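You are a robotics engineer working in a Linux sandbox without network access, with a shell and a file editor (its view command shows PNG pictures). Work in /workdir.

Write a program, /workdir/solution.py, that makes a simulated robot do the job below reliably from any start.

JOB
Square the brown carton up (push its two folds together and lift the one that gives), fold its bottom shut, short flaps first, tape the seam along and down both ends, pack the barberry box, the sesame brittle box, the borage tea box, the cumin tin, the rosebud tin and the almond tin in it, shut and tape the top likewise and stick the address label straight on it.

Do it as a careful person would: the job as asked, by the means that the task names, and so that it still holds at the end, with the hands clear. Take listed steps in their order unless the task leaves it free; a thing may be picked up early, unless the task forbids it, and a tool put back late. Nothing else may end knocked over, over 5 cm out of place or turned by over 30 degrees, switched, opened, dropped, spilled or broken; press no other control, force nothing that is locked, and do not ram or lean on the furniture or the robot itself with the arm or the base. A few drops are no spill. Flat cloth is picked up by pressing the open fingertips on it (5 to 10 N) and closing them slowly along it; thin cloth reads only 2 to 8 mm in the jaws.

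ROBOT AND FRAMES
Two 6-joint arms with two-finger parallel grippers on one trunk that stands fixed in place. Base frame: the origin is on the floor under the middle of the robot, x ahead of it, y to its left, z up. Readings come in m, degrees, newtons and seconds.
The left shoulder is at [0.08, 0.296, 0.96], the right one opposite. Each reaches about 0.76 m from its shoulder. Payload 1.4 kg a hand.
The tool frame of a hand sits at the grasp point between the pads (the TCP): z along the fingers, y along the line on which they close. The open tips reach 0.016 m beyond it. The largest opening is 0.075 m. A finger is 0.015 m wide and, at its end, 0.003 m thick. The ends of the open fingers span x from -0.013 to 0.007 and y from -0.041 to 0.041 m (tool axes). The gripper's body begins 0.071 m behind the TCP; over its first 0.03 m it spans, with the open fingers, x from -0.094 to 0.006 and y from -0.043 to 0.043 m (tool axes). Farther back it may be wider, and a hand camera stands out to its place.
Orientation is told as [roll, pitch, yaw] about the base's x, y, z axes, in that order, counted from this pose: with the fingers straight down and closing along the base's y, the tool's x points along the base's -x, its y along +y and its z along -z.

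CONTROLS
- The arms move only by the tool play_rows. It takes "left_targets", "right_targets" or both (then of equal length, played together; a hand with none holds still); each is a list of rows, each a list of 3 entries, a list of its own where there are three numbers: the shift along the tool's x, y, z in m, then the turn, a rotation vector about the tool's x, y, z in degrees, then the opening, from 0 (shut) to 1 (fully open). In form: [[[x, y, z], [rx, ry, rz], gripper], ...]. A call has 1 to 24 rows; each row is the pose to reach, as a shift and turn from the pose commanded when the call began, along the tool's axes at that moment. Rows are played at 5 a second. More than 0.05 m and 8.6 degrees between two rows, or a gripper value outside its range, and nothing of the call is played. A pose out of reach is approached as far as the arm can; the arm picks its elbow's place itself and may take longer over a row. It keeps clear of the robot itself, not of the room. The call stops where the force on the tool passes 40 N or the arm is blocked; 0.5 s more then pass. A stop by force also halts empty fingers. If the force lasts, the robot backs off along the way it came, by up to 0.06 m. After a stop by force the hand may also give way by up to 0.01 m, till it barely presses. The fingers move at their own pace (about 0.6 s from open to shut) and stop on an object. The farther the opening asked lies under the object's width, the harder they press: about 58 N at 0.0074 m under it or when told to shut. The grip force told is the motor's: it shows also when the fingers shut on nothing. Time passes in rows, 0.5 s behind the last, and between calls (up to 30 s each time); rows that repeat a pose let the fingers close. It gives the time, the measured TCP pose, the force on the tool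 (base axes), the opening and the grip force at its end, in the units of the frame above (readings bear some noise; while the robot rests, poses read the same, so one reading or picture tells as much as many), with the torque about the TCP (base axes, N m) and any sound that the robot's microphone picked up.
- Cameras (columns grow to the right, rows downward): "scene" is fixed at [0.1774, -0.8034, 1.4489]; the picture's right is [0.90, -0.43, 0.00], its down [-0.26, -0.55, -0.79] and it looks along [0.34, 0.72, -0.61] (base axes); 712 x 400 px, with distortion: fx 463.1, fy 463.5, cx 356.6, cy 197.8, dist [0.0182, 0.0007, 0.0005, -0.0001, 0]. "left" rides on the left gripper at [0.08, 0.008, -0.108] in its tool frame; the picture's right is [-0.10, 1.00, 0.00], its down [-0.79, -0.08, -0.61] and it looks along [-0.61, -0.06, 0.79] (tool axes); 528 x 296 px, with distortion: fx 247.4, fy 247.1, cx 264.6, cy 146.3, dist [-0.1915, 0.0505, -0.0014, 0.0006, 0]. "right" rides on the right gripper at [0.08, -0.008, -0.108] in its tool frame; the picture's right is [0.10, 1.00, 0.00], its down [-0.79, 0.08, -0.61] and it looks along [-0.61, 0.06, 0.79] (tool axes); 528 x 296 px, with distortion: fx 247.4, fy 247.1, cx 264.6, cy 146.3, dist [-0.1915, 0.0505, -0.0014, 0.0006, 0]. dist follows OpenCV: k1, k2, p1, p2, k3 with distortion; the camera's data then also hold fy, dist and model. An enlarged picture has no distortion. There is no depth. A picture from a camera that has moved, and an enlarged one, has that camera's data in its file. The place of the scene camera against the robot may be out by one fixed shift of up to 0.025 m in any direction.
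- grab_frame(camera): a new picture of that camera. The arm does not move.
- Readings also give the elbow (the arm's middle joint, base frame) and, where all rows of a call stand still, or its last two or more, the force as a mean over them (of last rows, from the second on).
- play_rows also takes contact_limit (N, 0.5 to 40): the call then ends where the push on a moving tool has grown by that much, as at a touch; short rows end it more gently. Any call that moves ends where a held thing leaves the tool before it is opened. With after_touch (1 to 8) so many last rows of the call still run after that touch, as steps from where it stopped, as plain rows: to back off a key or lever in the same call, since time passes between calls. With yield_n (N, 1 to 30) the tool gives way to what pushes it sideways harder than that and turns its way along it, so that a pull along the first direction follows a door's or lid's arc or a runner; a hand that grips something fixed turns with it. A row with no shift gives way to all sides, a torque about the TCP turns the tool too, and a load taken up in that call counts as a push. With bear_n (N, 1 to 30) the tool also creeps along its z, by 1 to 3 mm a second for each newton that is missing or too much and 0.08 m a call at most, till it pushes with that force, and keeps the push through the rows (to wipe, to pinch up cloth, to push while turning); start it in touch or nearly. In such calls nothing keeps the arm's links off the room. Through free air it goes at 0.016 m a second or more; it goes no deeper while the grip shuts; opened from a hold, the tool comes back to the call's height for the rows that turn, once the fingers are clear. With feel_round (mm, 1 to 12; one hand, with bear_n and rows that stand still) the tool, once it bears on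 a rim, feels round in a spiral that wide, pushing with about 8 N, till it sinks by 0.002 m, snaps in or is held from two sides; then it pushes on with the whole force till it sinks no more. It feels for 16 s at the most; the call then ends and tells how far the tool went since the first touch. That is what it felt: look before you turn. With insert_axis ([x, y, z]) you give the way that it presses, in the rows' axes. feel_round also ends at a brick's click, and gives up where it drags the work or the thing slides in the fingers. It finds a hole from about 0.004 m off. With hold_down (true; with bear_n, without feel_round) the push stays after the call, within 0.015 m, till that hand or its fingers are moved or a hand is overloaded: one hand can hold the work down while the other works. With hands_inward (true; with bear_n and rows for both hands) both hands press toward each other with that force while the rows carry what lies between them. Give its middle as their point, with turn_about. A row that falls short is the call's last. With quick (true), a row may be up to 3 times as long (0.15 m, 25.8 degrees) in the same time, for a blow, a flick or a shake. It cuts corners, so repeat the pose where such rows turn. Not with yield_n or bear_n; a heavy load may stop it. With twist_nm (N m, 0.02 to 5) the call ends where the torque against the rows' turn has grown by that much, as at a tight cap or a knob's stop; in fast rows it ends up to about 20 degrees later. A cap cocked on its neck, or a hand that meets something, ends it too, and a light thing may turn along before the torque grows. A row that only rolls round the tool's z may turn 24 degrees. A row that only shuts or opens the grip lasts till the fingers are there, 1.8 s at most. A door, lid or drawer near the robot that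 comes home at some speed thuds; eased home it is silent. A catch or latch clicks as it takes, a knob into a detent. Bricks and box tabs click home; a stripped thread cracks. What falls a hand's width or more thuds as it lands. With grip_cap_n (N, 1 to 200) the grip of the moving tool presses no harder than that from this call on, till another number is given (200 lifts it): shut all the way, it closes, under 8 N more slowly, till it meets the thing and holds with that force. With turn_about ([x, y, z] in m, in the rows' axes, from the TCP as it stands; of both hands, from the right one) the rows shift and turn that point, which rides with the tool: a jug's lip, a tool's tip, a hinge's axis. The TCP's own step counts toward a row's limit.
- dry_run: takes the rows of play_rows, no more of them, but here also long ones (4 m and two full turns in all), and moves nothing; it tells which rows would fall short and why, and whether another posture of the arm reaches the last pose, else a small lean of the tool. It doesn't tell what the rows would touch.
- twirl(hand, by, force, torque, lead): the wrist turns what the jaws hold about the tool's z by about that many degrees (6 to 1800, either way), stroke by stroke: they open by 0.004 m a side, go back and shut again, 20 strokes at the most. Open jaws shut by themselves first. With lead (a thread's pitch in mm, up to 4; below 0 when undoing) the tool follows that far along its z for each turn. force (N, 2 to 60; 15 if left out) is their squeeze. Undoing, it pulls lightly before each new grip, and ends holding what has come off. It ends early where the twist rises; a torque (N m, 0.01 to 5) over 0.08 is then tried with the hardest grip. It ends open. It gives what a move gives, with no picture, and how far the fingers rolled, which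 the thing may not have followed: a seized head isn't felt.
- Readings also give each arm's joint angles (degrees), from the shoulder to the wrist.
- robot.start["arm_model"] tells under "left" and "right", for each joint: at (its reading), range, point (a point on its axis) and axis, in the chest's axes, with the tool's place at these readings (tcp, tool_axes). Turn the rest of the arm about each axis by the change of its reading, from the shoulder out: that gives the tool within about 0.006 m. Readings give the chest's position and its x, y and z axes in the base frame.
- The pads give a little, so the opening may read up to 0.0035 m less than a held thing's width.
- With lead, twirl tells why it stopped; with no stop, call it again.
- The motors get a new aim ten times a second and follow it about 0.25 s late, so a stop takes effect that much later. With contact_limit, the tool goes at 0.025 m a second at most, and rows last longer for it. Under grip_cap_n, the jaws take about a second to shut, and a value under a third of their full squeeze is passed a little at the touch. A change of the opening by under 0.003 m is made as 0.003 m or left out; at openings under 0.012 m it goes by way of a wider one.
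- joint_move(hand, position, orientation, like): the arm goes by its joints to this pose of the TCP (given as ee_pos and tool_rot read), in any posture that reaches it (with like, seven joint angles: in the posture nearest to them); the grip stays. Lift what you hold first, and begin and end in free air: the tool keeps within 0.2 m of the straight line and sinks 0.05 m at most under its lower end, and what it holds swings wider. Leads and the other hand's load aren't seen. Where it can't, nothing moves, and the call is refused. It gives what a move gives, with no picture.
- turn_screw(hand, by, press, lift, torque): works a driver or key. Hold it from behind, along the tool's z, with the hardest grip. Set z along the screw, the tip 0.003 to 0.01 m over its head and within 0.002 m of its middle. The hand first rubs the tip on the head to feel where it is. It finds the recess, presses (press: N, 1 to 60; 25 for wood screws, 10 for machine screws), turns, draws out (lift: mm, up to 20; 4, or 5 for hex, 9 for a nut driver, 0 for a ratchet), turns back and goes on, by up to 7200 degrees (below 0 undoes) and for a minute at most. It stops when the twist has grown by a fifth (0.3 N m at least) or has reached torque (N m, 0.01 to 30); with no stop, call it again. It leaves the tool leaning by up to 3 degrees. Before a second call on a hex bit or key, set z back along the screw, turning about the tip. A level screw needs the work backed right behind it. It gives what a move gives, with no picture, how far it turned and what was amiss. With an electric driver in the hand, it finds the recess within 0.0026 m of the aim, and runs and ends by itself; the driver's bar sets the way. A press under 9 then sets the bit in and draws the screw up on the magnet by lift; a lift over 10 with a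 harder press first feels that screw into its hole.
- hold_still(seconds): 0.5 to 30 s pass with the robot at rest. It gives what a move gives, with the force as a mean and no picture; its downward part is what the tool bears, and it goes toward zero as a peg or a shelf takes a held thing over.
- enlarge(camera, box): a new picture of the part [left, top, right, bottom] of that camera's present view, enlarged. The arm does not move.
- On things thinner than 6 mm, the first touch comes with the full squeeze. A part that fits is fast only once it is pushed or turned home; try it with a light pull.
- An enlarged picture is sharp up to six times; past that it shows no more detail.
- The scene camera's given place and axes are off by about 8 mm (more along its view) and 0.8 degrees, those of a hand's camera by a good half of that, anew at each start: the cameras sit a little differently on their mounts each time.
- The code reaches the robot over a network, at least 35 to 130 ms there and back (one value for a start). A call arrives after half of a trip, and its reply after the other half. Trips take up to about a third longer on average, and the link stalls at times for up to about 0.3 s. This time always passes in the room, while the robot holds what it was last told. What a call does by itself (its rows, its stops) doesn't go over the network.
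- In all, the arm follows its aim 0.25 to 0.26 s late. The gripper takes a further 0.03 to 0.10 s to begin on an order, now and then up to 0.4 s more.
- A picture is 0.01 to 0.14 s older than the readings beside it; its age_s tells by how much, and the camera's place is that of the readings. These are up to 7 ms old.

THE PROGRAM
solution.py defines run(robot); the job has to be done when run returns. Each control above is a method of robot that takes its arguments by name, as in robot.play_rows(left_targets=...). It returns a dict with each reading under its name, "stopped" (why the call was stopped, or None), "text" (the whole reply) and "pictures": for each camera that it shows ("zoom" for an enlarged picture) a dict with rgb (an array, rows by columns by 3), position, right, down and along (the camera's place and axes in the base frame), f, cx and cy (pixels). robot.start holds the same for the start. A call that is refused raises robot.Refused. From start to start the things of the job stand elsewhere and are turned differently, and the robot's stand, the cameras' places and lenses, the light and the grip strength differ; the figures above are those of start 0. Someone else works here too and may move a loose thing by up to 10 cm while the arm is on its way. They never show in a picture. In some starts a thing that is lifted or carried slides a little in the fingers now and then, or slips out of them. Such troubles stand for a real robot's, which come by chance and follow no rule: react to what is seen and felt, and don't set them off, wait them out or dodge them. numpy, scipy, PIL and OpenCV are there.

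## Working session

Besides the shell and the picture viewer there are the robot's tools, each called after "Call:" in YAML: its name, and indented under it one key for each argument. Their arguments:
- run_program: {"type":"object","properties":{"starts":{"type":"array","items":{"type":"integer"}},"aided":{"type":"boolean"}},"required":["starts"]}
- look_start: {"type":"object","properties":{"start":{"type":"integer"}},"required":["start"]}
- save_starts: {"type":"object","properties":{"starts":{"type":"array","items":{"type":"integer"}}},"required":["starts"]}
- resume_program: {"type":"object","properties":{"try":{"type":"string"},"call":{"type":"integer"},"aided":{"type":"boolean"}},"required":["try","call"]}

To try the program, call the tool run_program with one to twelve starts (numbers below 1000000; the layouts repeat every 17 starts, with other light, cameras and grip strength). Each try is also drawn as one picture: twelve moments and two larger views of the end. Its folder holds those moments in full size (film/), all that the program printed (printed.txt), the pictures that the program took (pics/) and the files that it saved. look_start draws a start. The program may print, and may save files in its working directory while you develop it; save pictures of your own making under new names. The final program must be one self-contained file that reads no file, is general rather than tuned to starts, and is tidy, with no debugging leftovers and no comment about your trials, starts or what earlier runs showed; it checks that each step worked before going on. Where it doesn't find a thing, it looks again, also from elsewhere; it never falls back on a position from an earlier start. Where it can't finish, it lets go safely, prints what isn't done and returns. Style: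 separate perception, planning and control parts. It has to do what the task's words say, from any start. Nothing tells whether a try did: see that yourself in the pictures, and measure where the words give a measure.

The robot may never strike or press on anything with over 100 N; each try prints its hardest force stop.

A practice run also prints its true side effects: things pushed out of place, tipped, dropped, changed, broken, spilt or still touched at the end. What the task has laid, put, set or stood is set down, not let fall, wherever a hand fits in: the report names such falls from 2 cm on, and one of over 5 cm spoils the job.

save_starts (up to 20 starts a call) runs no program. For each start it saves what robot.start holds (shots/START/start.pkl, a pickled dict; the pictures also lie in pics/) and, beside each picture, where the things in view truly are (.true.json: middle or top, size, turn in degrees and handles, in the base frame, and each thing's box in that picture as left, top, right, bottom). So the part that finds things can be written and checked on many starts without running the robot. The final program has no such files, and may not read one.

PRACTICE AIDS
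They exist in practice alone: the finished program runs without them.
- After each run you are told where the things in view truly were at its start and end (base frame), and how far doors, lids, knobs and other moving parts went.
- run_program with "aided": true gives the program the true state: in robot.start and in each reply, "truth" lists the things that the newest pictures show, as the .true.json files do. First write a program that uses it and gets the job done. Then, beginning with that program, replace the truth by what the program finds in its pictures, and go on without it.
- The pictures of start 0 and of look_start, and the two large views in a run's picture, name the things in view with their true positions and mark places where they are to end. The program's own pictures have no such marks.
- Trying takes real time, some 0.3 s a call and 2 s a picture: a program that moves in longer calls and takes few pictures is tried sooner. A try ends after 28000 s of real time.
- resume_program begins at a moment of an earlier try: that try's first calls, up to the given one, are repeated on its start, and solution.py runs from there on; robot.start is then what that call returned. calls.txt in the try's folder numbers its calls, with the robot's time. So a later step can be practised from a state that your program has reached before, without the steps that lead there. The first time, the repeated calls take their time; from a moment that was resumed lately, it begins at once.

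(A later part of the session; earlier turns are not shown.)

```bash
cd /workdir; cat src/j_job.py
```

```text
# ======================================================================================
# The job as a whole
# ======================================================================================

ATTEMPTS = 4
TIDYING = "put the tape gun back", "take the hands clear"


def survey(hands, eyes):
    world = hands.world
    hands.park(*HANDS)
    eyes.survey(eyes.tour())
    if world.carton is None:
        raise Trouble("the carton is not to be seen")
    if GUN not in world.places:
        eyes.seek(GUN, "right")
    world.gun_home = world.places[GUN]


def steps_of(hands, eyes):
    goods, flat, gun, shut, label = (kind(hands, eyes) for kind in (Goods, Flat, Gun, Shut, Label))
    return [("look over the table", functools.partial(survey, hands, eyes)),
            ("lay the tape gun ready", gun.lay_crosswise),
            ("make room", goods.clear),
            ("square the carton up", flat.raise_tube),
            ("shut and tape the bottom", shut.close),
            ("turn the carton over", shut.turn_over),
            *[(f"pack the {name}", functools.partial(goods.pack, name)) for name in BERTHS],
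            ("shut and tape the top", shut.close),
            ("set the carton for the label", shut.push_aside),
            ("put the tape gun back", gun.put_back),
            ("stick the label on", label.stick),
            ("take the hands clear", lambda: hands.park(*HANDS))]


def carried_out(name, step, flaps):
    """Try a step; after each trouble, free the hands and look at the carton before beginning anew."""
    for _ in range(ATTEMPTS):
        try:
            step()
            return True
        except (Trouble, ArithmeticError, LookupError, ValueError) as trouble:
            print(f"Trying to {name}: {trouble}.")
            report(trouble)  #D
            flaps.let_go()
            if flaps.world.carton and flaps.world.carton.foot:
                with contextlib.suppress(Trouble):
                    flaps.look_at_flaps()
    return False


def run(robot):
    hands = Hands(robot, World())
    eyes = Eyes(hands)
    steps, flaps = steps_of(hands, eyes), Flaps(hands, eyes)
    for number, (name, step) in enumerate(steps):
        if not carried_out(name, step, flaps):
            undone = [name for name, _ in steps[number:]]
            for name, step in steps[number + 1:]:
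                if name in TIDYING and hands.world.gun_home is not None and carried_out(name, step, flaps):
                    undone.remove(name)
            print("Not done: " + "; ".join(undone) + ".")
            return
    print("The carton is packed, taped and labelled.")
```

```bash
cd /workdir; cat src/f_control.py; cat dev/b.sh dev/x_run.py
```

```text
# ======================================================================================
# Control: the two hands, in true poses and wanted forces
# ======================================================================================

FULL_OPENING = 0.075
PARKED = {"left": vec(50, -20, 110, 60, 0, 0), "right": vec(-85, -20, 110, 60, 0, 0)}


class Held:
    """A thing in a hand: its place in the tool frame, and where and how it was taken."""

    def __init__(self, name, place, origin, width, opening, weight):
        self.name, self.origin, self.width, self.opening, self.weight = name, origin, width, opening, weight
        self.shift_to(place)

    def shift_to(self, place):
        self.place, self.middle, self.balls = place, middle_of(self.name, place), balls_of(solids_of(self.name, place))


class Hands:
    def __init__(self, robot, world):
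        self.robot, self.world = robot, world
        self.arms = {hand: Arm(hand) for hand in HANDS}
        self.held = dict.fromkeys(HANDS)
        self.grip = dict.fromkeys(HANDS, 1.0)
        self.trim = {hand: np.zeros(6) for hand in HANDS}
        self.sense = {hand: np.zeros(6) for hand in HANDS}
        self.ordered, self.aims, self.angles, self.sounds = {}, {}, {}, []
        self.take(robot.start)
        self.start_anew()

    # Readings

    def take(self, reply):
        self.reply = {key: value for key, value in reply.items() if key != "pictures"}
        self.sounds += [line for line in reply.get("text", "").splitlines() if line.startswith("heard")]
        for hand in HANDS:
            q = joints_for(hand, self.read_pose(hand))[0]
            change = q - self.angles.get(hand, q)
            self.sense[hand] = np.where(np.abs(change) > 0.3, np.sign(change), self.sense[hand])
            self.angles[hand] = q

    def read_pose(self, hand):
        return pose(self.reply[hand + "_ee_pos"], from_angles(*self.reply[hand + "_tool_rot"]))

    def slack(self, hand):
        """How far the links are from their readings, but for the fixed offsets."""
        loads = self.loads(hand, self.aims[hand]) if hand in self.aims else ()
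        return self.arms[hand].give(self.angles[hand] + self.arms[hand].offsets, loads) - GEAR_LAG * self.sense[hand]

    def joints(self, hand):
        return self.angles[hand] + self.arms[hand].offsets + self.slack(hand)

    def pose(self, hand):
        return self.arms[hand].pose_at(self.joints(hand))

    def width(self, hand):
        return self.reply[hand + "_grip_width"]

    def loads(self, hand, aim):
        held = self.held[hand]
        return [(aim.force, aim.point)] + ([(Z * held.weight, apply(aim.pose, held.middle))] if held else [])

    def balls(self, hand):
        return arm_balls(self.arms[hand], self.joints(hand), self.width(hand), self.held[hand] and self.held[hand].balls)

    def space(self, hand, *without, width=None, alone=False):
        width = self.width(hand) if width is None else width
        other = None if alone else self.balls(OTHER[hand])
        return Space(self.arms[hand], width, self.world.solids(*without), other, self.held[hand] and self.held[hand].balls)

    # Movements

    def resync(self):
        """Order the hands to where they are, so that the ordered poses are known again."""
        for hand in HANDS:
            here = self.ordered[hand] = self.read_pose(hand)
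            with contextlib.suppress(self.robot.Refused):
                self.take(self.robot.joint_move(hand=hand, position=here[:3, 3].tolist(), orientation=to_angles(here[:3, :3]).tolist()))

    def start_anew(self):
        self.resync()
        self.trim = {hand: np.zeros(6) for hand in HANDS}
        self.aims = {hand: Aim(self.pose(hand)) for hand in HANDS}

    def play(self, rows, grips=None, **options):
        """Play ordered poses, given as one list for each hand that moves."""
        self.grip.update(grips or {})
        while any(rows.values()):
            rows = {hand: spaced(self.ordered[hand], poses[0]) + poses[1:] if poses else [] for hand, poses in rows.items()}
            count = min(24, max(map(len, rows.values())))
            now = {hand: (poses[:count] + (poses or [self.ordered[hand]])[-1:] * count)[:count] for hand, poses in rows.items()}
            reason = self.send(now, options)
            if reason:
                count = self.carry_on(reason, now)
            else:
                self.ordered.update({hand: poses[-1] for hand, poses in now.items()})
            rows = {hand: poses[count:] for hand, poses in rows.items()}

    def carry_on(self, reason, rows):
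        """A call may end early without harm, if a held thing only slid or a row fell a little short. Gives the rows done."""
        log('STOP', reason)  #D
        row = re.search(r"row (\d+)", reason)
        short = re.search(r"(\w+) hand out of reach.*short by ([\d.]+) m and ([\d.]+) deg", reason)
        harmless = float(short[2]) < 0.01 and float(short[3]) < 8 if short else "left the tool" in reason and self.still_holds()
        if not (row and harmless):
            self.start_anew()
            raise Trouble(f"a move ended early ({reason})")
        goals = {**self.ordered, **{hand: poses[int(row[1]) - 1] for hand, poses in rows.items()}}
        self.resync()
        self.play({hand: spaced(self.ordered[hand], goal, 0.012) for hand, goal in goals.items() if not short or hand != short[1]})
        return int(row[1])

    def send(self, rows, options):
        """One call of play_rows; tells why it ended early, if it did."""
        targets = {}
        for hand, poses in rows.items():
            steps = [inverse(self.ordered[hand]) @ p for p in poses]
            targets[hand + "_targets"] = [[s[:3, 3].tolist(), turn_vector(s).tolist(), float(self.grip[hand])] for s in steps]
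        try:
            self.take(self.robot.play_rows(**targets, **options))
        except self.robot.Refused as refusal:
            raise Trouble(f"a move was refused ({refusal})") from None
        return self.reply["stopped"] or next((line for line in self.reply["text"].splitlines() if "short" in line), None)

    def still_holds(self):
        self.wait(0.6)
        return any(self.held.values()) and all(self.holds(hand, held.width) for hand, held in self.held.items() if held)

    def order(self, hand, aim, most=1.0):
        """The pose to order for an aim. It lies beyond the aim by what the arm gives under its loads, but at most that far."""
        arm, loads = self.arms[hand], self.loads(hand, aim)
        reading, q = arm.reading(aim.pose, loads), arm.order(aim.pose, loads)
        if np.abs(q - within_range(q)).max() > 5 or arm.joints(aim.pose)[1] < -5:
            raise Trouble(f"the {hand} hand cannot reach where it is needed")
        give = gap(arm_frames(hand, reading)[1], arm_frames(hand, q)[1])[0]
        return arm_frames(hand, within_range(reading + (q - reading) * most / max(give, most) + self.trim[hand]))[1]

    def move(self, step=0.02, grips=None, options=None, **paths):
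        """Take each named hand straight through its poses or aims; lists of one length keep in step."""
        paths = {hand: [a if isinstance(a, Aim) else Aim(a) for a in (way if isinstance(way, list) else [way])]
                 for hand, way in paths.items()}
        count = max(map(len, paths.values()))
        orders = {hand: [self.ordered[hand]] + [self.order(hand, aim) for aim in way + way[-1:] * (count - len(way))]
                  for hand, way in paths.items()}
        rows = {hand: [] for hand in paths}
        for k in range(count):
            gaps = [gap(way[k], way[k + 1]) for way in orders.values()]
            parts = max(1, *[math.ceil(max(far / step, angle / min(7.5, 500 * step))) for far, angle in gaps])
            for hand, way in orders.items():
                rows[hand] += [within_limits(hand, blend(way[k], way[k + 1], (n + 1) / parts)) for n in range(parts)]
        self.aims.update({hand: way[-1] for hand, way in paths.items()})
        self.play(rows, grips, **(options or {}))

    def wait(self, seconds):
        self.take(self.robot.hold_still(seconds=seconds))

    def settle(self, *hands, within=0.0012):
        """Make up for the joints' friction at the present aims, in free air."""
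        for _ in range(3):
            off = [hand for hand in hands if np.linalg.norm(self.lag(hand)) > within]
            if not off:
                break
            for hand in off:
                self.trim[hand] += 0.8 * (self.arms[hand].joints(self.aims[hand].pose)[0] - self.joints(hand))
            self.move(**{hand: self.aims[hand] for hand in off})

    def lag(self, hand):
        """From the point of the present aim as it is to where it should be."""
        aim = self.aims[hand]
        return aim.point - apply(self.pose(hand) @ inverse(aim.pose), aim.point)

    def set_grip(self, squeeze=None, **widths):
        """Open or shut to widths in metres; squeeze caps the grip force."""
        rows = {hand: [self.ordered[hand]] for hand in widths}
        self.play(rows, {hand: min(1.0, width / FULL_OPENING) for hand, width in widths.items()},
                  **({"grip_cap_n": squeeze} if squeeze else {}))
        if squeeze:
            self.play({hand: poses * 3 for hand, poses in rows.items()})

    def travel(self, hand, goal, width=None):
        """Go through free air to a pose or to joint angles, and open to a width on the way."""
        arm = self.arms[hand]
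        start, goal = self.joints(hand), goal if goal.ndim == 1 else arm.joints(goal)[0]
        space = self.space(hand, width=max(self.width(hand), width or 0))
        route = space.route(start, goal) or space.route(start, goal, 0.012)
        if route is None:
            raise Trouble(f"the {hand} arm finds no way")
        self.trim[hand], rows = np.zeros(6), [self.ordered[hand]]
        for q in route:
            fine = [self.order(hand, Aim(arm.pose_at(start + (q - start) * share)), 0.04)
                    for share in np.linspace(0, 1, 3 + int(np.abs(q - start) @ JOINT_REACH / 0.01))]
            for p, following in zip(fine, fine[1:]):
                far, angle = gap(rows[-1], following)
                if far > (0.025 if self.held[hand] else 0.04) or angle > 7:
                    rows += spaced(rows[-1], p)
            rows += spaced(rows[-1], fine[-1]) + [fine[-1]]
            start = q
        self.aims[hand] = Aim(arm.pose_at(goal))
        self.play({hand: rows[1:]}, None if width is None else {hand: min(1.0, width / FULL_OPENING)})

    def arrive(self, width, step=0.02, **ways):
        """Travel to the first of some poses, go straight on through the others, and settle."""
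        for hand, way in ways.items():
            self.travel(hand, way[0], width)
        self.move(step, **{hand: way[1:] for hand, way in ways.items()})
        log('arrive', *[mm(self.lag(hand)) for hand in ways]) if max(np.linalg.norm(self.lag(hand)) for hand in ways) > 0.009 else 0  #D
        if any(np.linalg.norm(self.lag(hand)) > 0.018 for hand in ways):
            raise Trouble("a hand has met something on its way")
        self.settle(*ways)

    def take_hold(self, what, thickness, squeeze, *hands):
        """Shut the fingers on a thing; they open again if it is not between them."""
        openings = {hand: self.width(hand) for hand in hands}
        self.set_grip(squeeze, **dict.fromkeys(hands, 0))
        try:
            self.check_hold(what, thickness, *hands)
        except Trouble:
            self.set_grip(**openings)
            raise

    def check_hold(self, what, thickness, *hands):
        if not all(self.holds(hand, thickness) for hand in hands):
            raise Trouble(f"the {what} is not in the fingers")

    def holds(self, hand, thickness):
        return 0.45 * thickness < self.width(hand) < thickness + min(0.016, 0.6 * thickness)

    def heard(self, sound):
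        """Whether a sound came since this was last asked."""
        sounds, self.sounds = self.sounds, []
        return any(sound in line for line in sounds)

    def park(self, *hands):
        for hand in hands:
            if np.abs(self.joints(hand) - PARKED[hand]).max() > 3:
                self.travel(hand, PARKED[hand])


def spaced(a, b, step=0.045):
    far, angle = gap(a, b)
    parts = max(1, math.ceil(max(far / step, angle / 8)))
    return [blend(a, b, (n + 1) / parts) for n in range(parts)]


def within_range(q):
    return np.clip(q, JOINT_LOW + 0.7, JOINT_HIGH - 0.7)


def within_limits(hand, p):
    return arm_frames(hand, within_range(joints_for(hand, p)[0]))[1]
#!/bin/bash
cd /workdir; cat src/*.py dev/harness.py "$@" > solution.py; python3 -m py_compile solution.py

import copy
EYES = None
def snap(tag, point=None, radius=0.2, cams=()):
    """debug picture from the scene camera, and from hands"""
    W = EYES.hands.world
    point = point if point is not None else (W.carton.centre if W.carton else vec(0.42, 0, 0.82))
    ims = [cv2.resize(v.rgb, (528, 296)) for v in [EYES.scene_at(point, radius)] + [EYES.view(c) for c in cams]]
    cv2.imwrite(f'snap_{ROBOT.calls:04d}_{tag}.jpg', np.hstack(ims)[:, :, ::-1])
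def carton_err(c):
    t = TRUTH.get('brown carton')
    if not t or c is None: return ''
    w = min((c.wall(s)[0] - t['centre'] for s in ('front', 'back')), key=np.linalg.norm)
    return f"err {mm(w)} {wrap(heading(c.u) - t['yaw'], 180):.1f}d"
def keep(tag, views, solids, extra):
    sheet([overlay(v, solids, size=300) for v in views[-4:]], min(4, len(views)), f'ov_{ROBOT.calls:04d}_{tag}.jpg')
    vs = [copy.copy(v) for v in views]
    for v in vs: v.classes = None
    dump((vs, EYES.hands.world, EYES.calibration, EYES.white, dict(TRUTH), extra), f'fit_{ROBOT.calls:04d}_{tag}.pkl')
_fit_carton, _spot = Eyes.fit_carton, Eyes.spot
def fit_carton(s, shape, guess, spread, views, *a, **k):
    before, fit = s.hands.world.carton, None
    try: fit = _fit_carton(s, shape, guess, spread, views, *a, **k); return fit
    finally:
        c = s.hands.world.carton; keep('carton', views, c.solids(), (before, guess, spread))
        if fit: log('FIT', mm(fit.values[:2]), np.round(fit.values[2:], 1), 'moved', mm(fit.values[:2] - guess[:2]), f'n{fit.count} s{fit.share:.2f}', carton_err(c))
def spot(s, name, views, *a, **k):
    W = s.hands.world; before = W.places.get(name); ok = _spot(s, name, views, *a, **k)
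    if name in W.places: keep(name[:4], views, solids_of(name, W.places[name]), (name, before))
    log('SPOT', ok, errs(W, TRUTH, [name])); return ok
Eyes.fit_carton, Eyes.spot = fit_carton, spot
def report(e):
    log('FAIL', repr(e), '>'.join(f'{x.name}:{x.lineno}' for x in traceback.extract_tb(e.__traceback__)[1:]))
    snap('fail', radius=0.25, cams=HANDS); log('state', state()); dump((EYES.hands, None), f'trouble{ROBOT.calls}.pkl')
def run(robot):
    global ROBOT, EYES
    ROBOT = robot = Proxy(robot)
    if RESUME:
        H, E, k0, robot.calls = undump(zlib.decompress(base64.b64decode(RESUME))); H.robot = robot; H.take(robot.start); H.start_anew()
    else:
        H = Hands(robot, World()); E = Eyes(H); k0 = 0
    EYES = E
    if 'before' in globals(): before(H, E)
    for k, (name, step) in list(enumerate(steps_of(H, E)))[k0:STOP]:
        log('==', k, name, f't={robot.clock:.0f}')
        try: ok = carried_out(name, step, Flaps(H, E))
        except Exception as e: report(e); ok = False
        if not ok: log('GAVE UP', k, name); dump((H, E), 'fail.pkl'); break
        if k == 0: log(errs(H.world, TRUTH))
        elif k >= SNAP_FROM: snap(f'done{k}', radius=0.22); log('done', k, state())
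        E2 = copy.copy(E); E2.overview = copy.copy(E.overview); slim(E2); E2.overview.screens = []
        dump((H, E2, k + 1, robot.calls), f'ck{k + 1}.pkl')
    if 'after' in globals(): after(H, E)
TRACE = False; SNAP_FROM = 3
def state():
    t = TRUTH.get('brown carton')
    if not t: return ''
    i = TRUTH.get('brown carton inside', {}); s = ''
    for end in ('bottom', 'top'):
        s += ' ' + end[0] + ':' + ','.join(f"{TRUTH[k]['now']:.0f}" if k in TRUTH else '-' for k in (f'brown carton {x} {end} flap' for x in Carton.SIDES))
    return f"C{mm(i.get('top', t['centre']))} y{t['yaw']:.0f} t{t.get('tilt', 0)} sh{TRUTH.get('brown carton left wall', {}).get('now', 0):.0f}" + s
_play = Hands.play
def play(s, rows, *a, **k):
    try: _play(s, rows, *a, **k)
    finally:
        if TRACE:
            f = [x for x in traceback.extract_stack() if x.name not in ('play', 'move', 'set_grip', 'settle', 'travel', 'arrive', 'take_hold')][-1]
            old = dict(TRUTH); TRUTH.clear(); s.robot.grab_frame(camera='scene'); st = state(); TRUTH.update({**old, **TRUTH})
            log(f'  {f.name}:{f.lineno}', *[h[0].upper() + mm(s.lag(h)) for h in rows], st)
Hands.play = play
```

```bash
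cd /workdir; cat src/h_work.py
```

```text
# ======================================================================================
# The job, piece by piece
# ======================================================================================

FLAP_READING, HANDLE_READING = 0.003, 0.022


class Work:
    """What all pieces of the job share."""

    def __init__(self, hands, eyes):
        self.hands, self.eyes, self.world = hands, eyes, hands.world

    def ease(self, ways, width, *without, enough=0.02, carried=None):
        """How comfortably the hands take their poses among the things on the table."""
        return ease_of(self.hands.arms, ways, self.world.solids(*without)[1:], width, enough, carried)

    def way_in(self, hand, p, by=0.075):
        return way_in(self.hands.arms[hand], p, by)

    def pick(self, name, plan, width, opening, squeeze, weight):
        """Take a loose thing. plan() gives the hand, the grip, and the pose to close in, both in the thing's frame."""
        hands, eyes, places = self.hands, self.eyes, self.world.places

        def stays(planned):
            return eyes.spot(name, [eyes.view(hand)]) and gap(planned @ closing, places[name] @ closing)[0] < 0.012

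        for attempt in range(5):
            hand, grip, closing = plan()
            hands.travel(hand, self.way_in(hand, places[name] @ closing)[0], opening)
            if stays(places[name]):
                place = places[name]
                way = self.way_in(hand, place @ closing)
                hands.move(**{hand: way})
                log('down', mm(hands.lag(hand)))  #D
                if hands.lag(hand)[2] > -0.014 and (stays(place) or attempt > 2):
                    break
                hands.move(**{hand: way[::-1]})
            eyes.seek(name, hand)
        else:
            raise Trouble(f"the {name} does not stay in place")
        hands.settle(hand)
        hands.take_hold(name, width, squeeze, hand)
        hands.held[hand] = Held(name, inverse(grip), way[2] @ inverse(grip), width, opening, weight)
        del places[name]
        hands.move(**{hand: [shifted(way[2], Z * 0.02), way[0]]})
        hands.check_hold(name, width, hand)
        return hand

    def put(self, hand, place):
        """Set what a hand holds down on the table."""
        hands, held = self.hands, self.hands.held[hand]
        way = self.way_in(hand, place @ inverse(held.place))
        hands.arrive(None, **{hand: way[:2] + [shifted(way[2], Z * 0.006)]})
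        hands.check_hold(held.name, held.width, hand)
        hands.held[hand], self.world.places[held.name] = None, place
        with contextlib.suppress(Trouble):
            hands.move(0.006, **{hand: Aim(way[2], -Z * 0.5)})
        hands.set_grip(**{hand: held.opening})
        hands.move(**{hand: way[::-1]})

    def let_go(self):
        """After a trouble: free the fingers, set back what is still held, and take the hands clear."""
        hands = self.hands
        for hand, held in hands.held.items():
            if held and not hands.holds(hand, held.width):
                below = (hands.pose(hand) @ held.place)[:2, 3]
                hands.held[hand], self.world.places[held.name] = None, pose((*below, held.origin[2, 3]), held.origin[:3, :3])
        with contextlib.suppress(Trouble):
            hands.move(0.01, **{hand: hands.pose(hand) for hand in HANDS})
        for action, hand in itertools.product((self.withdraw, self.set_back, hands.park), HANDS[::-1]):
            with contextlib.suppress(Trouble):
                action(hand)
        hands.start_anew()

    def withdraw(self, hand):
        hands = self.hands
        if hands.holds(hand, FLAP_READING):
            hands.set_grip(**{hand: 0.026})
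        if hands.space(hand).clearance(hands.joints(hand)) < 0.025:
            hands.move(0.012, **{hand: self.way_in(hand, hands.pose(hand))[1::-1]})

    def set_back(self, hand):
        if self.hands.held[hand]:
            self.put(hand, self.hands.held[hand].origin)


class Goods(Work):
    """The boxes and tins."""

    SQUEEZE, WEIGHT = 14, 0.7
    on_its_way = None

    def clear(self):
        """Set the goods that are in the carton's way, or behind it, where they can be packed from."""
        places, flat = self.world.places, Flat(self.hands, self.eyes)
        for name in GOODS:
            if name not in places:
                self.eyes.seek(name, "left")
        reserved = np.vstack([flat.swept(), self.work_room()])
        awkward = [name for name in GOODS if not self.packable(name, places[name], True)]
        pending = [name for name in GOODS if Obstacles(solids_of(name, places[name])).distance(reserved) < 0.015
                   or (name in awkward and places[name][1, 3] < 0.2)]
        pending.sort(key=lambda name: -np.linalg.norm(places[name][:3, 3] - ARM_BASE["left"]))
        needed = {name: self.hand_room(name) for name in pending}

        def kept_free(name):
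            return np.vstack([reserved] + [needed[other] for other in pending if other != name])

        while pending:
            name = best_of(pending, lambda name: self.plan_fetch(name, kept_free(name))[0], "the goods", 0.6)
            self.fetch(name, kept_free(name))
            pending.remove(name)

    def hand_room(self, name):
        """Balls that fill the room which the left hand needs near the table to take a good."""
        poses = [self.world.places[name] @ closing for _, closing in fetching_grips(name)]
        p = best_of(poses, lambda p: max(1e-3, self.grip_ease(name, "left", p, True)), f"the {name}", 0.7)
        balls = put(p, hand_balls(75))
        return balls[balls[:, 2] - balls[:, 3] < TABLE + 0.06]

    @staticmethod
    def work_room():
        spots = (SHORT_SPOT, LONG_SPOT, PACKING_SPOT)
        return np.array([(x, y, TABLE + 0.02, 0.155) for x, y, _ in spots])

    def opening(self, name):
        return min(FULL_OPENING, width_of(name) + 0.022)

    def grip_ease(self, name, hand, p, alone=False, carton=None):
        carton = carton or self.world.carton
        solids = self.world.solids(*(GOODS if alone else [name]), "carton")[1:] + (carton.solids() if carton.up[2] > 0.5 else [])
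        return ease_of(self.hands.arms, {hand: self.way_in(hand, p)}, solids, self.opening(name), 0.012)

    def packing_spin(self, name, place, alone=False):
        """The ease of the best packing grip on a good at a place, and that grip's spin."""
        carton = self.world.carton if self.world.carton.foot else Carton.standing(*PACKING_SPOT, foot=90)
        return max((self.grip_ease(name, "left", place @ packing_grip(name, spin), alone, carton), spin) for spin in spins_of(name))

    def packable(self, name, place, alone=False):
        return self.packing_spin(name, place, alone)[0] > 0.5

    def free_places(self, name, reserved):
        """Places on the table's left part, the roomiest and handiest first."""
        world = self.world
        others = Obstacles(world.solids(name)[1:])
        options = []
        for x, y in itertools.product(np.arange(0.24, 0.68, 0.025), np.arange(0.2, 0.7, 0.025)):
            point = vec(x, y, TABLE + GOODS[name].half[2])
            ball, radial = np.r_[point, GOODS[name].half[0]][None], point - ARM_BASE["left"]
            room = min(balls_apart(ball, reserved) * 3 - 0.045, others.distance(ball), world.room_on_table(point) * 2 - 0.07)
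            if room > 0.02:
                cost = abs(np.linalg.norm(radial[:2]) - 0.38) * 0.2 - min(room, 0.055)
                options += [(cost + abs(skew) * 0.0003, lying(x, y, heading(radial) + 90 + skew, point[2])) for skew in (0, 25, -25)]
        return [place for _, place in sorted(options, key=lambda option: option[0])]

    def plan_fetch(self, name, reserved):
        """Ease, hand, grip, closing pose and new place for moving a good."""
        place, targets, best = self.world.places[name], self.free_places(name, reserved), (0, None, None, None, None)
        targets = list(itertools.islice((t for t in targets if self.packable(name, t)), 8)) or targets[::1 + len(targets) // 16]
        for (grip, closing), hand in itertools.product(fetching_grips(name), HANDS):
            first = self.grip_ease(name, hand, place @ closing)
            for target, spin in itertools.product(targets if first > best[0] else (), spins_of(name)):
                turned = target @ pose(axes=turn(Z, spin))
                ease = min(first, self.grip_ease(name, hand, turned @ grip))
                if ease > best[0]:
                    best = ease, hand, grip, closing, turned
                if ease == first:
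                    break
            if best[0] > 0.7:
                break
        return best

    def fetch(self, name, reserved):
        plans = []

        def plan():
            plans.append(best_of([self.plan_fetch(name, reserved)], lambda found: found[0], f"the {name}"))
            return plans[-1][1:4]

        hand = self.pick(name, plan, width_of(name), self.opening(name), self.SQUEEZE, self.WEIGHT)
        log('fetch', name, hand, plans[-1][0], plans[-1][4][:2, 3], self.hands.width(hand))  #D
        self.put(hand, plans[-1][4])

    def pack(self, name):
        world, hands, flaps = self.world, self.hands, Flaps(self.hands, self.eyes)
        if name == self.on_its_way and self.arrived(name):
            return
        self.on_its_way = name
        flaps.lead(*packing_spot(name))
        hands.park("right")
        self.eyes.seek(name, "left")
        if not self.packable(name, world.places[name]):
            self.fetch(name, self.work_room())

        def plan():
            ease, spin = self.packing_spin(name, world.places[name])
            if ease <= 0:
                raise Trouble(f"there is no room to take the {name}")
            return "left", packing_grip(name, spin), packing_grip(name, spin)

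        self.pick(name, plan, width_of(name), self.opening(name), self.SQUEEZE, self.WEIGHT)
        arm = hands.arms["left"]
        hands.travel("left", way_into_carton(arm, world.carton, name)[0])
        flaps.glance()
        if not stands_at(world.carton, *packing_spot(name), 0.035):
            raise Trouble("the carton has moved")
        way = way_into_carton(arm, world.carton, name)
        hands.move(left=way[:2])
        hands.settle("left")
        hands.move(left=way[2:])
        hands.check_hold(name, width_of(name), "left")
        log('packed', name, mm(hands.lag('left')), hands.width('left'))  #D
        hands.set_grip(left=width_of(name) + 0.006)
        hands.held["left"] = None
        hands.move(left=way[::-1])
        if not (self.eyes.sees_inside(name) or self.inside(name)):
            raise Trouble(f"the {name} is not to be seen in the carton")

    def arrived(self, name):
        """After a trouble: whether a good is in the carton, and no longer on the table."""
        if not self.inside(name):
            return False
        try:
            self.eyes.seek(name, "left")
        except Trouble:
            self.world.places.pop(name, None)
            return True
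        return math.dist(self.world.places[name][:2, 3], self.world.carton.centre[:2]) < 0.1

    def inside(self, name):
        self.eyes.view_from("left", self.world.carton.centre, 0.3, 80)
        return self.eyes.sees_inside(name)


class Flat(Work):
    """From the flat carton to a tube that stands."""

    lying = None

    def look(self):
        """See whether the carton lies flat, lies opened, or stands."""
        world = self.world
        known = self.lying = world.carton if world.carton.up[2] < 0.5 else self.lying
        front, stood = (*known.wall("front")[0][:2], heading(known.u)), stood_up(known)
        guesses = [(Carton.on_side, (*front, shear), (*CARTON_DOUBT, 2 if shear < 10 else 15)) for shear in (known.shear, 2, 22, 50)]
        standing = [(Carton.standing, (*stood.centre[:2], heading(stood.u), 48), (*CARTON_DOUBT, 12))] * bool(known.shear > 35)
        self.eyes.carton_among(self.eyes.views_of_carton(), *(guesses + standing if known is world.carton else standing + guesses))

    def plan_lift(self, carton, without):
        """The ease, hand and lean for standing a squared carton up."""
        def ease(hand, lean):
            grip = lifting_grip(carton, hand, lean)
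            way = [backed(grip, 0.04), grip] + standing_up(carton, hand, lean)
            return self.ease({hand: way}, FULL_OPENING, "carton", *without, enough=0.01) - abs(lean - 30) * 0.005

        return max((ease(hand, lean) - 0.05 * (hand == "left"), hand, lean) for hand in HANDS for lean in (30, 40, 50))

    def spot(self):
        """Where the flat carton is to be squared."""
        now = self.world.carton
        x, y = now.wall("front")[0][:2]

        def ease(carton):
            poses = [fold_pushers(carton, angle=angle, spare=spare) for angle, spare in ((0, 0.02), (50, 0), (110, 0))]
            pushing = self.ease({hand: [p[hand] for p in poses] for hand in HANDS}, 0, "carton", *GOODS, enough=0.012)
            return min(pushing, self.plan_lift(carton.opened(52), GOODS)[0] * 1.6) if pushing > 0 else pushing

        places = sorted(itertools.product((0.445, 0.46), np.arange(0.02, 0.25, 0.02)), key=lambda p: math.hypot(p[0] - x, p[1] - y))
        options = [now] * bool(0.43 < x < 0.47 and abs(heading(now.u) - 90) < 8) + [Carton.on_side(*p, 90, now.shear) for p in places]
        return best_of(options, ease, "squaring the carton", 0.8)

    @staticmethod
    def sliding(start, goal):
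        """Steps of the flat carton: first to its left, then round and on."""
        a, b = (vec(*c.wall("front")[0][:2], heading(c.u)) for c in (start, goal))
        aside = vec(a[0], max(a[1], b[1]), a[2])
        return [Carton.on_side(*values, start.shear) for values in (a, *between(a, aside, 2), *between(aside, b, 4))]

    def swept(self):
        """Balls that fill the room which the flat carton and the left hand will need."""
        steps = self.sliding(self.world.carton, self.spot())
        hand = [put(fold_pushers(c, spare=0.02)["left"], hand_balls(0)) for c in (steps[0], steps[-1])]
        return np.vstack([balls_of(c.solids()) for c in steps[::2]] + hand)

    def pushing_plan(self, steps):
        """The fold_pushers' settings for as many of the steps as can be made in one go."""
        styles = sorted(itertools.product((38, 25, 12), (0, 20, -15, 35)), key=lambda style: abs(style[0] - 38) + abs(style[1]))
        for count in range(len(steps), 1, -1):
            def ease(hand, offset, lean, pitch):
                poses = [fold_pushers(c, (lean, lean), (pitch, pitch), offset, spare=0.012)[hand] for c in steps[:count]]
                return self.ease({hand: poses}, 0, "carton", enough=0.012) - (abs(lean - 38) + abs(pitch)) * 0.004

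            plans = [(offset, [max((ease(hand, offset, *style), *style) for style in styles) for hand in HANDS])
                     for offset in (0, 0.04, -0.04, 0.075, -0.075, 0.11, -0.11)]
            offset, (left, right) = max(plans, key=lambda plan: min(plan[1])[0] - abs(plan[0]))
            if min(left, right)[0] > 0.15:
                return steps[:count], ((left[1], right[1]), (left[2], right[2]), offset)
        raise Trouble("there is no room for the hands at the carton's folds")

    def reach_folds(self, *style, higher=0.0):
        """Bring the fingertips against the folds; tells how to shift them for the table's height as it was felt."""
        hands = self.hands

        def poses(spare, rise):
            return {hand: shifted(p, rise[hand]) for hand, p in fold_pushers(self.world.carton, *style, spare=spare).items()}

        near = fold_pushers(self.world.carton, *style, spare=0.013)
        hands.arrive(0, **{hand: self.way_in(hand, near[hand], 0.06) for hand in HANDS})
        hands.move(0.005, **{hand: Aim(shifted(p, Z * (TABLE + 0.001 - tips_of(p)[2])), -Z * 4) for hand, p in near.items()})
        rise = {hand: Z * (np.clip(-hands.lag(hand)[2], -0.008, 0.008) + higher * (hand == "right")) for hand in HANDS}
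        hands.move(0.005, **poses(0.013, rise))
        hands.move(0.004, **poses(0.002, rise))
        hands.settle(*HANDS, within=0.001)
        hands.move(0.003, **poses(-0.004, rise))
        log('rise', mm([r[2] for r in rise.values()]), [mm(hands.lag(h)) for h in HANDS])  #D
        return rise

    def leave_folds(self):
        hands, u = self.hands, self.world.carton.u
        hands.move(0.008, **{hand: shifted(hands.pose(hand), SIDE[hand] * u * 0.006 + Z * 0.004) for hand in HANDS})
        hands.move(**{hand: self.way_in(hand, hands.aims[hand].pose, 0.06)[0] for hand in HANDS})

    def slide(self):
        hands = self.hands
        for _ in range(5):
            goal = self.spot()
            if gap(goal.place, self.world.carton.place)[0] < 0.012 and gap(goal.place, self.world.carton.place)[1] < 6:
                return
            steps, style = self.pushing_plan(self.sliding(self.world.carton, goal))
            log('slide', len(steps), style, goal.wall('front')[0])  #D
            rise = self.reach_folds(*style)

            def aims(carton, force, spare=0.0):
                return {hand: Aim(shifted(p, rise[hand] - Z * 0.001), -(SIDE[hand] * carton.u + Z * 0.2) * force)
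                        for hand, p in fold_pushers(carton, *style, spare=spare).items()}

            hands.move(0.006, **aims(steps[0], 5))
            log('clamped', [mm(hands.lag(h)) for h in HANDS])  #D
            hands.move(0.012, **{hand: [aims(c, 5)[hand] for c in steps] for hand in HANDS})
            log('slid', [mm(hands.lag(h)) for h in HANDS])  #D
            self.world.carton = steps[-1]
            self.leave_folds()
            self.look()
        raise Trouble("the carton does not slide into place")

    def raise_tube(self):
        """The right fold gives only to a push on its very crease: the fingertip's height is corrected by each failure."""
        higher = 0.0008
        for _ in range(9):
            self.look()
            if self.world.carton.up[2] > 0.5:
                return
            if self.world.carton.shear > 35:
                self.stand_up()
            else:
                self.slide()
                higher += -0.0015 if self.push_folds(higher) else 0.0012
        raise Trouble("the carton does not open")

    def push_folds(self, higher):
        """Push the folds together, lift the right one and lead it over beyond square; whether the fingertips came closer."""
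        hands, carton = self.hands, self.world.carton
        rise = self.reach_folds(higher=higher)

        def push(angle, force, lift=0.06, step=0.005):
            """Tells how much closer the fingertips are than the folds would be at this angle."""
            poses = fold_pushers(carton, angle=angle)
            line = unit(tips_of(poses["right"]) - tips_of(poses["left"]))
            ways = (-carton.u - Z * 0.1, carton.u + Z * lift) if angle <= 45 else (-carton.u * 0.75 - Z * 0.25, -line)
            hands.move(step, **{hand: Aim(shifted(poses[hand], rise[hand]), way * force) for hand, way in zip(HANDS, ways)})
            closer = (hands.lag("right") - hands.lag("left")) @ line
            log('push', angle, force, mm(closer), mm(hands.lag('left')), mm(hands.lag('right')))  #D
            return closer - force * 0.00025

        flat = push(0, 5, -0.15)
        ramp = ((8, 6), (8, 9), (8, 12), (10, 17), (13, 19), (24, 14), (24, 17), (24, 21), (24, 25))
        if flat < 0.015 and not any(push(angle, force, 0.06 * (force > 6)) > flat + (0.003 if angle < 24 else -0.003) for angle, force in ramp):
            push(0, 4, 0, 0.01)
            self.leave_folds()
            return False
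        for angle, force in ((32, 8), (45, 5), (55, 4), (66, 4), (77, 4), (88, 4), (97, 4), (107, 4)):
            push(angle, force, step=0.008)
        left, right = (hands.aims[hand].pose for hand in HANDS)
        hands.move(0.008, left=left, right=shifted(right, (Z - carton.u) * 0.03))
        self.world.carton = carton.opened(52)
        hands.move(left=self.way_in("left", left)[0], right=relaxed(hands.arms["right"], shifted(right, Z * 0.03 - carton.u * 0.13)))
        return True

    def stand_up(self):
        """Lift the tube by its upper bottom flap, until it stands bottom up."""
        hands, carton = self.hands, self.world.carton
        _, hand, lean = self.plan_lift(carton, ())
        hands.park(OTHER[hand])
        grip = lifting_grip(carton, hand, lean)
        hands.arrive(FULL_OPENING, **{hand: [backed(grip, 0.04), grip]})
        hands.move(0.007, {hand: 0}, {"grip_cap_n": 25}, **{hand: shifted(grip, Z * 0.045)})
        way = standing_up(carton, hand, lean)
        hands.move(**{hand: shifted(grip, Z * 0.06)})
        hands.take_hold("flap", FLAP_READING, 25, hand)
        hands.move(0.012, **{hand: way})
        hands.check_hold("flap", FLAP_READING, hand)
        self.world.carton = stood_up(carton)
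        hands.set_grip(**{hand: 0.04})
        hands.move(**{hand: self.way_in(hand, way[-1], 0.065)[1::-1]})
```

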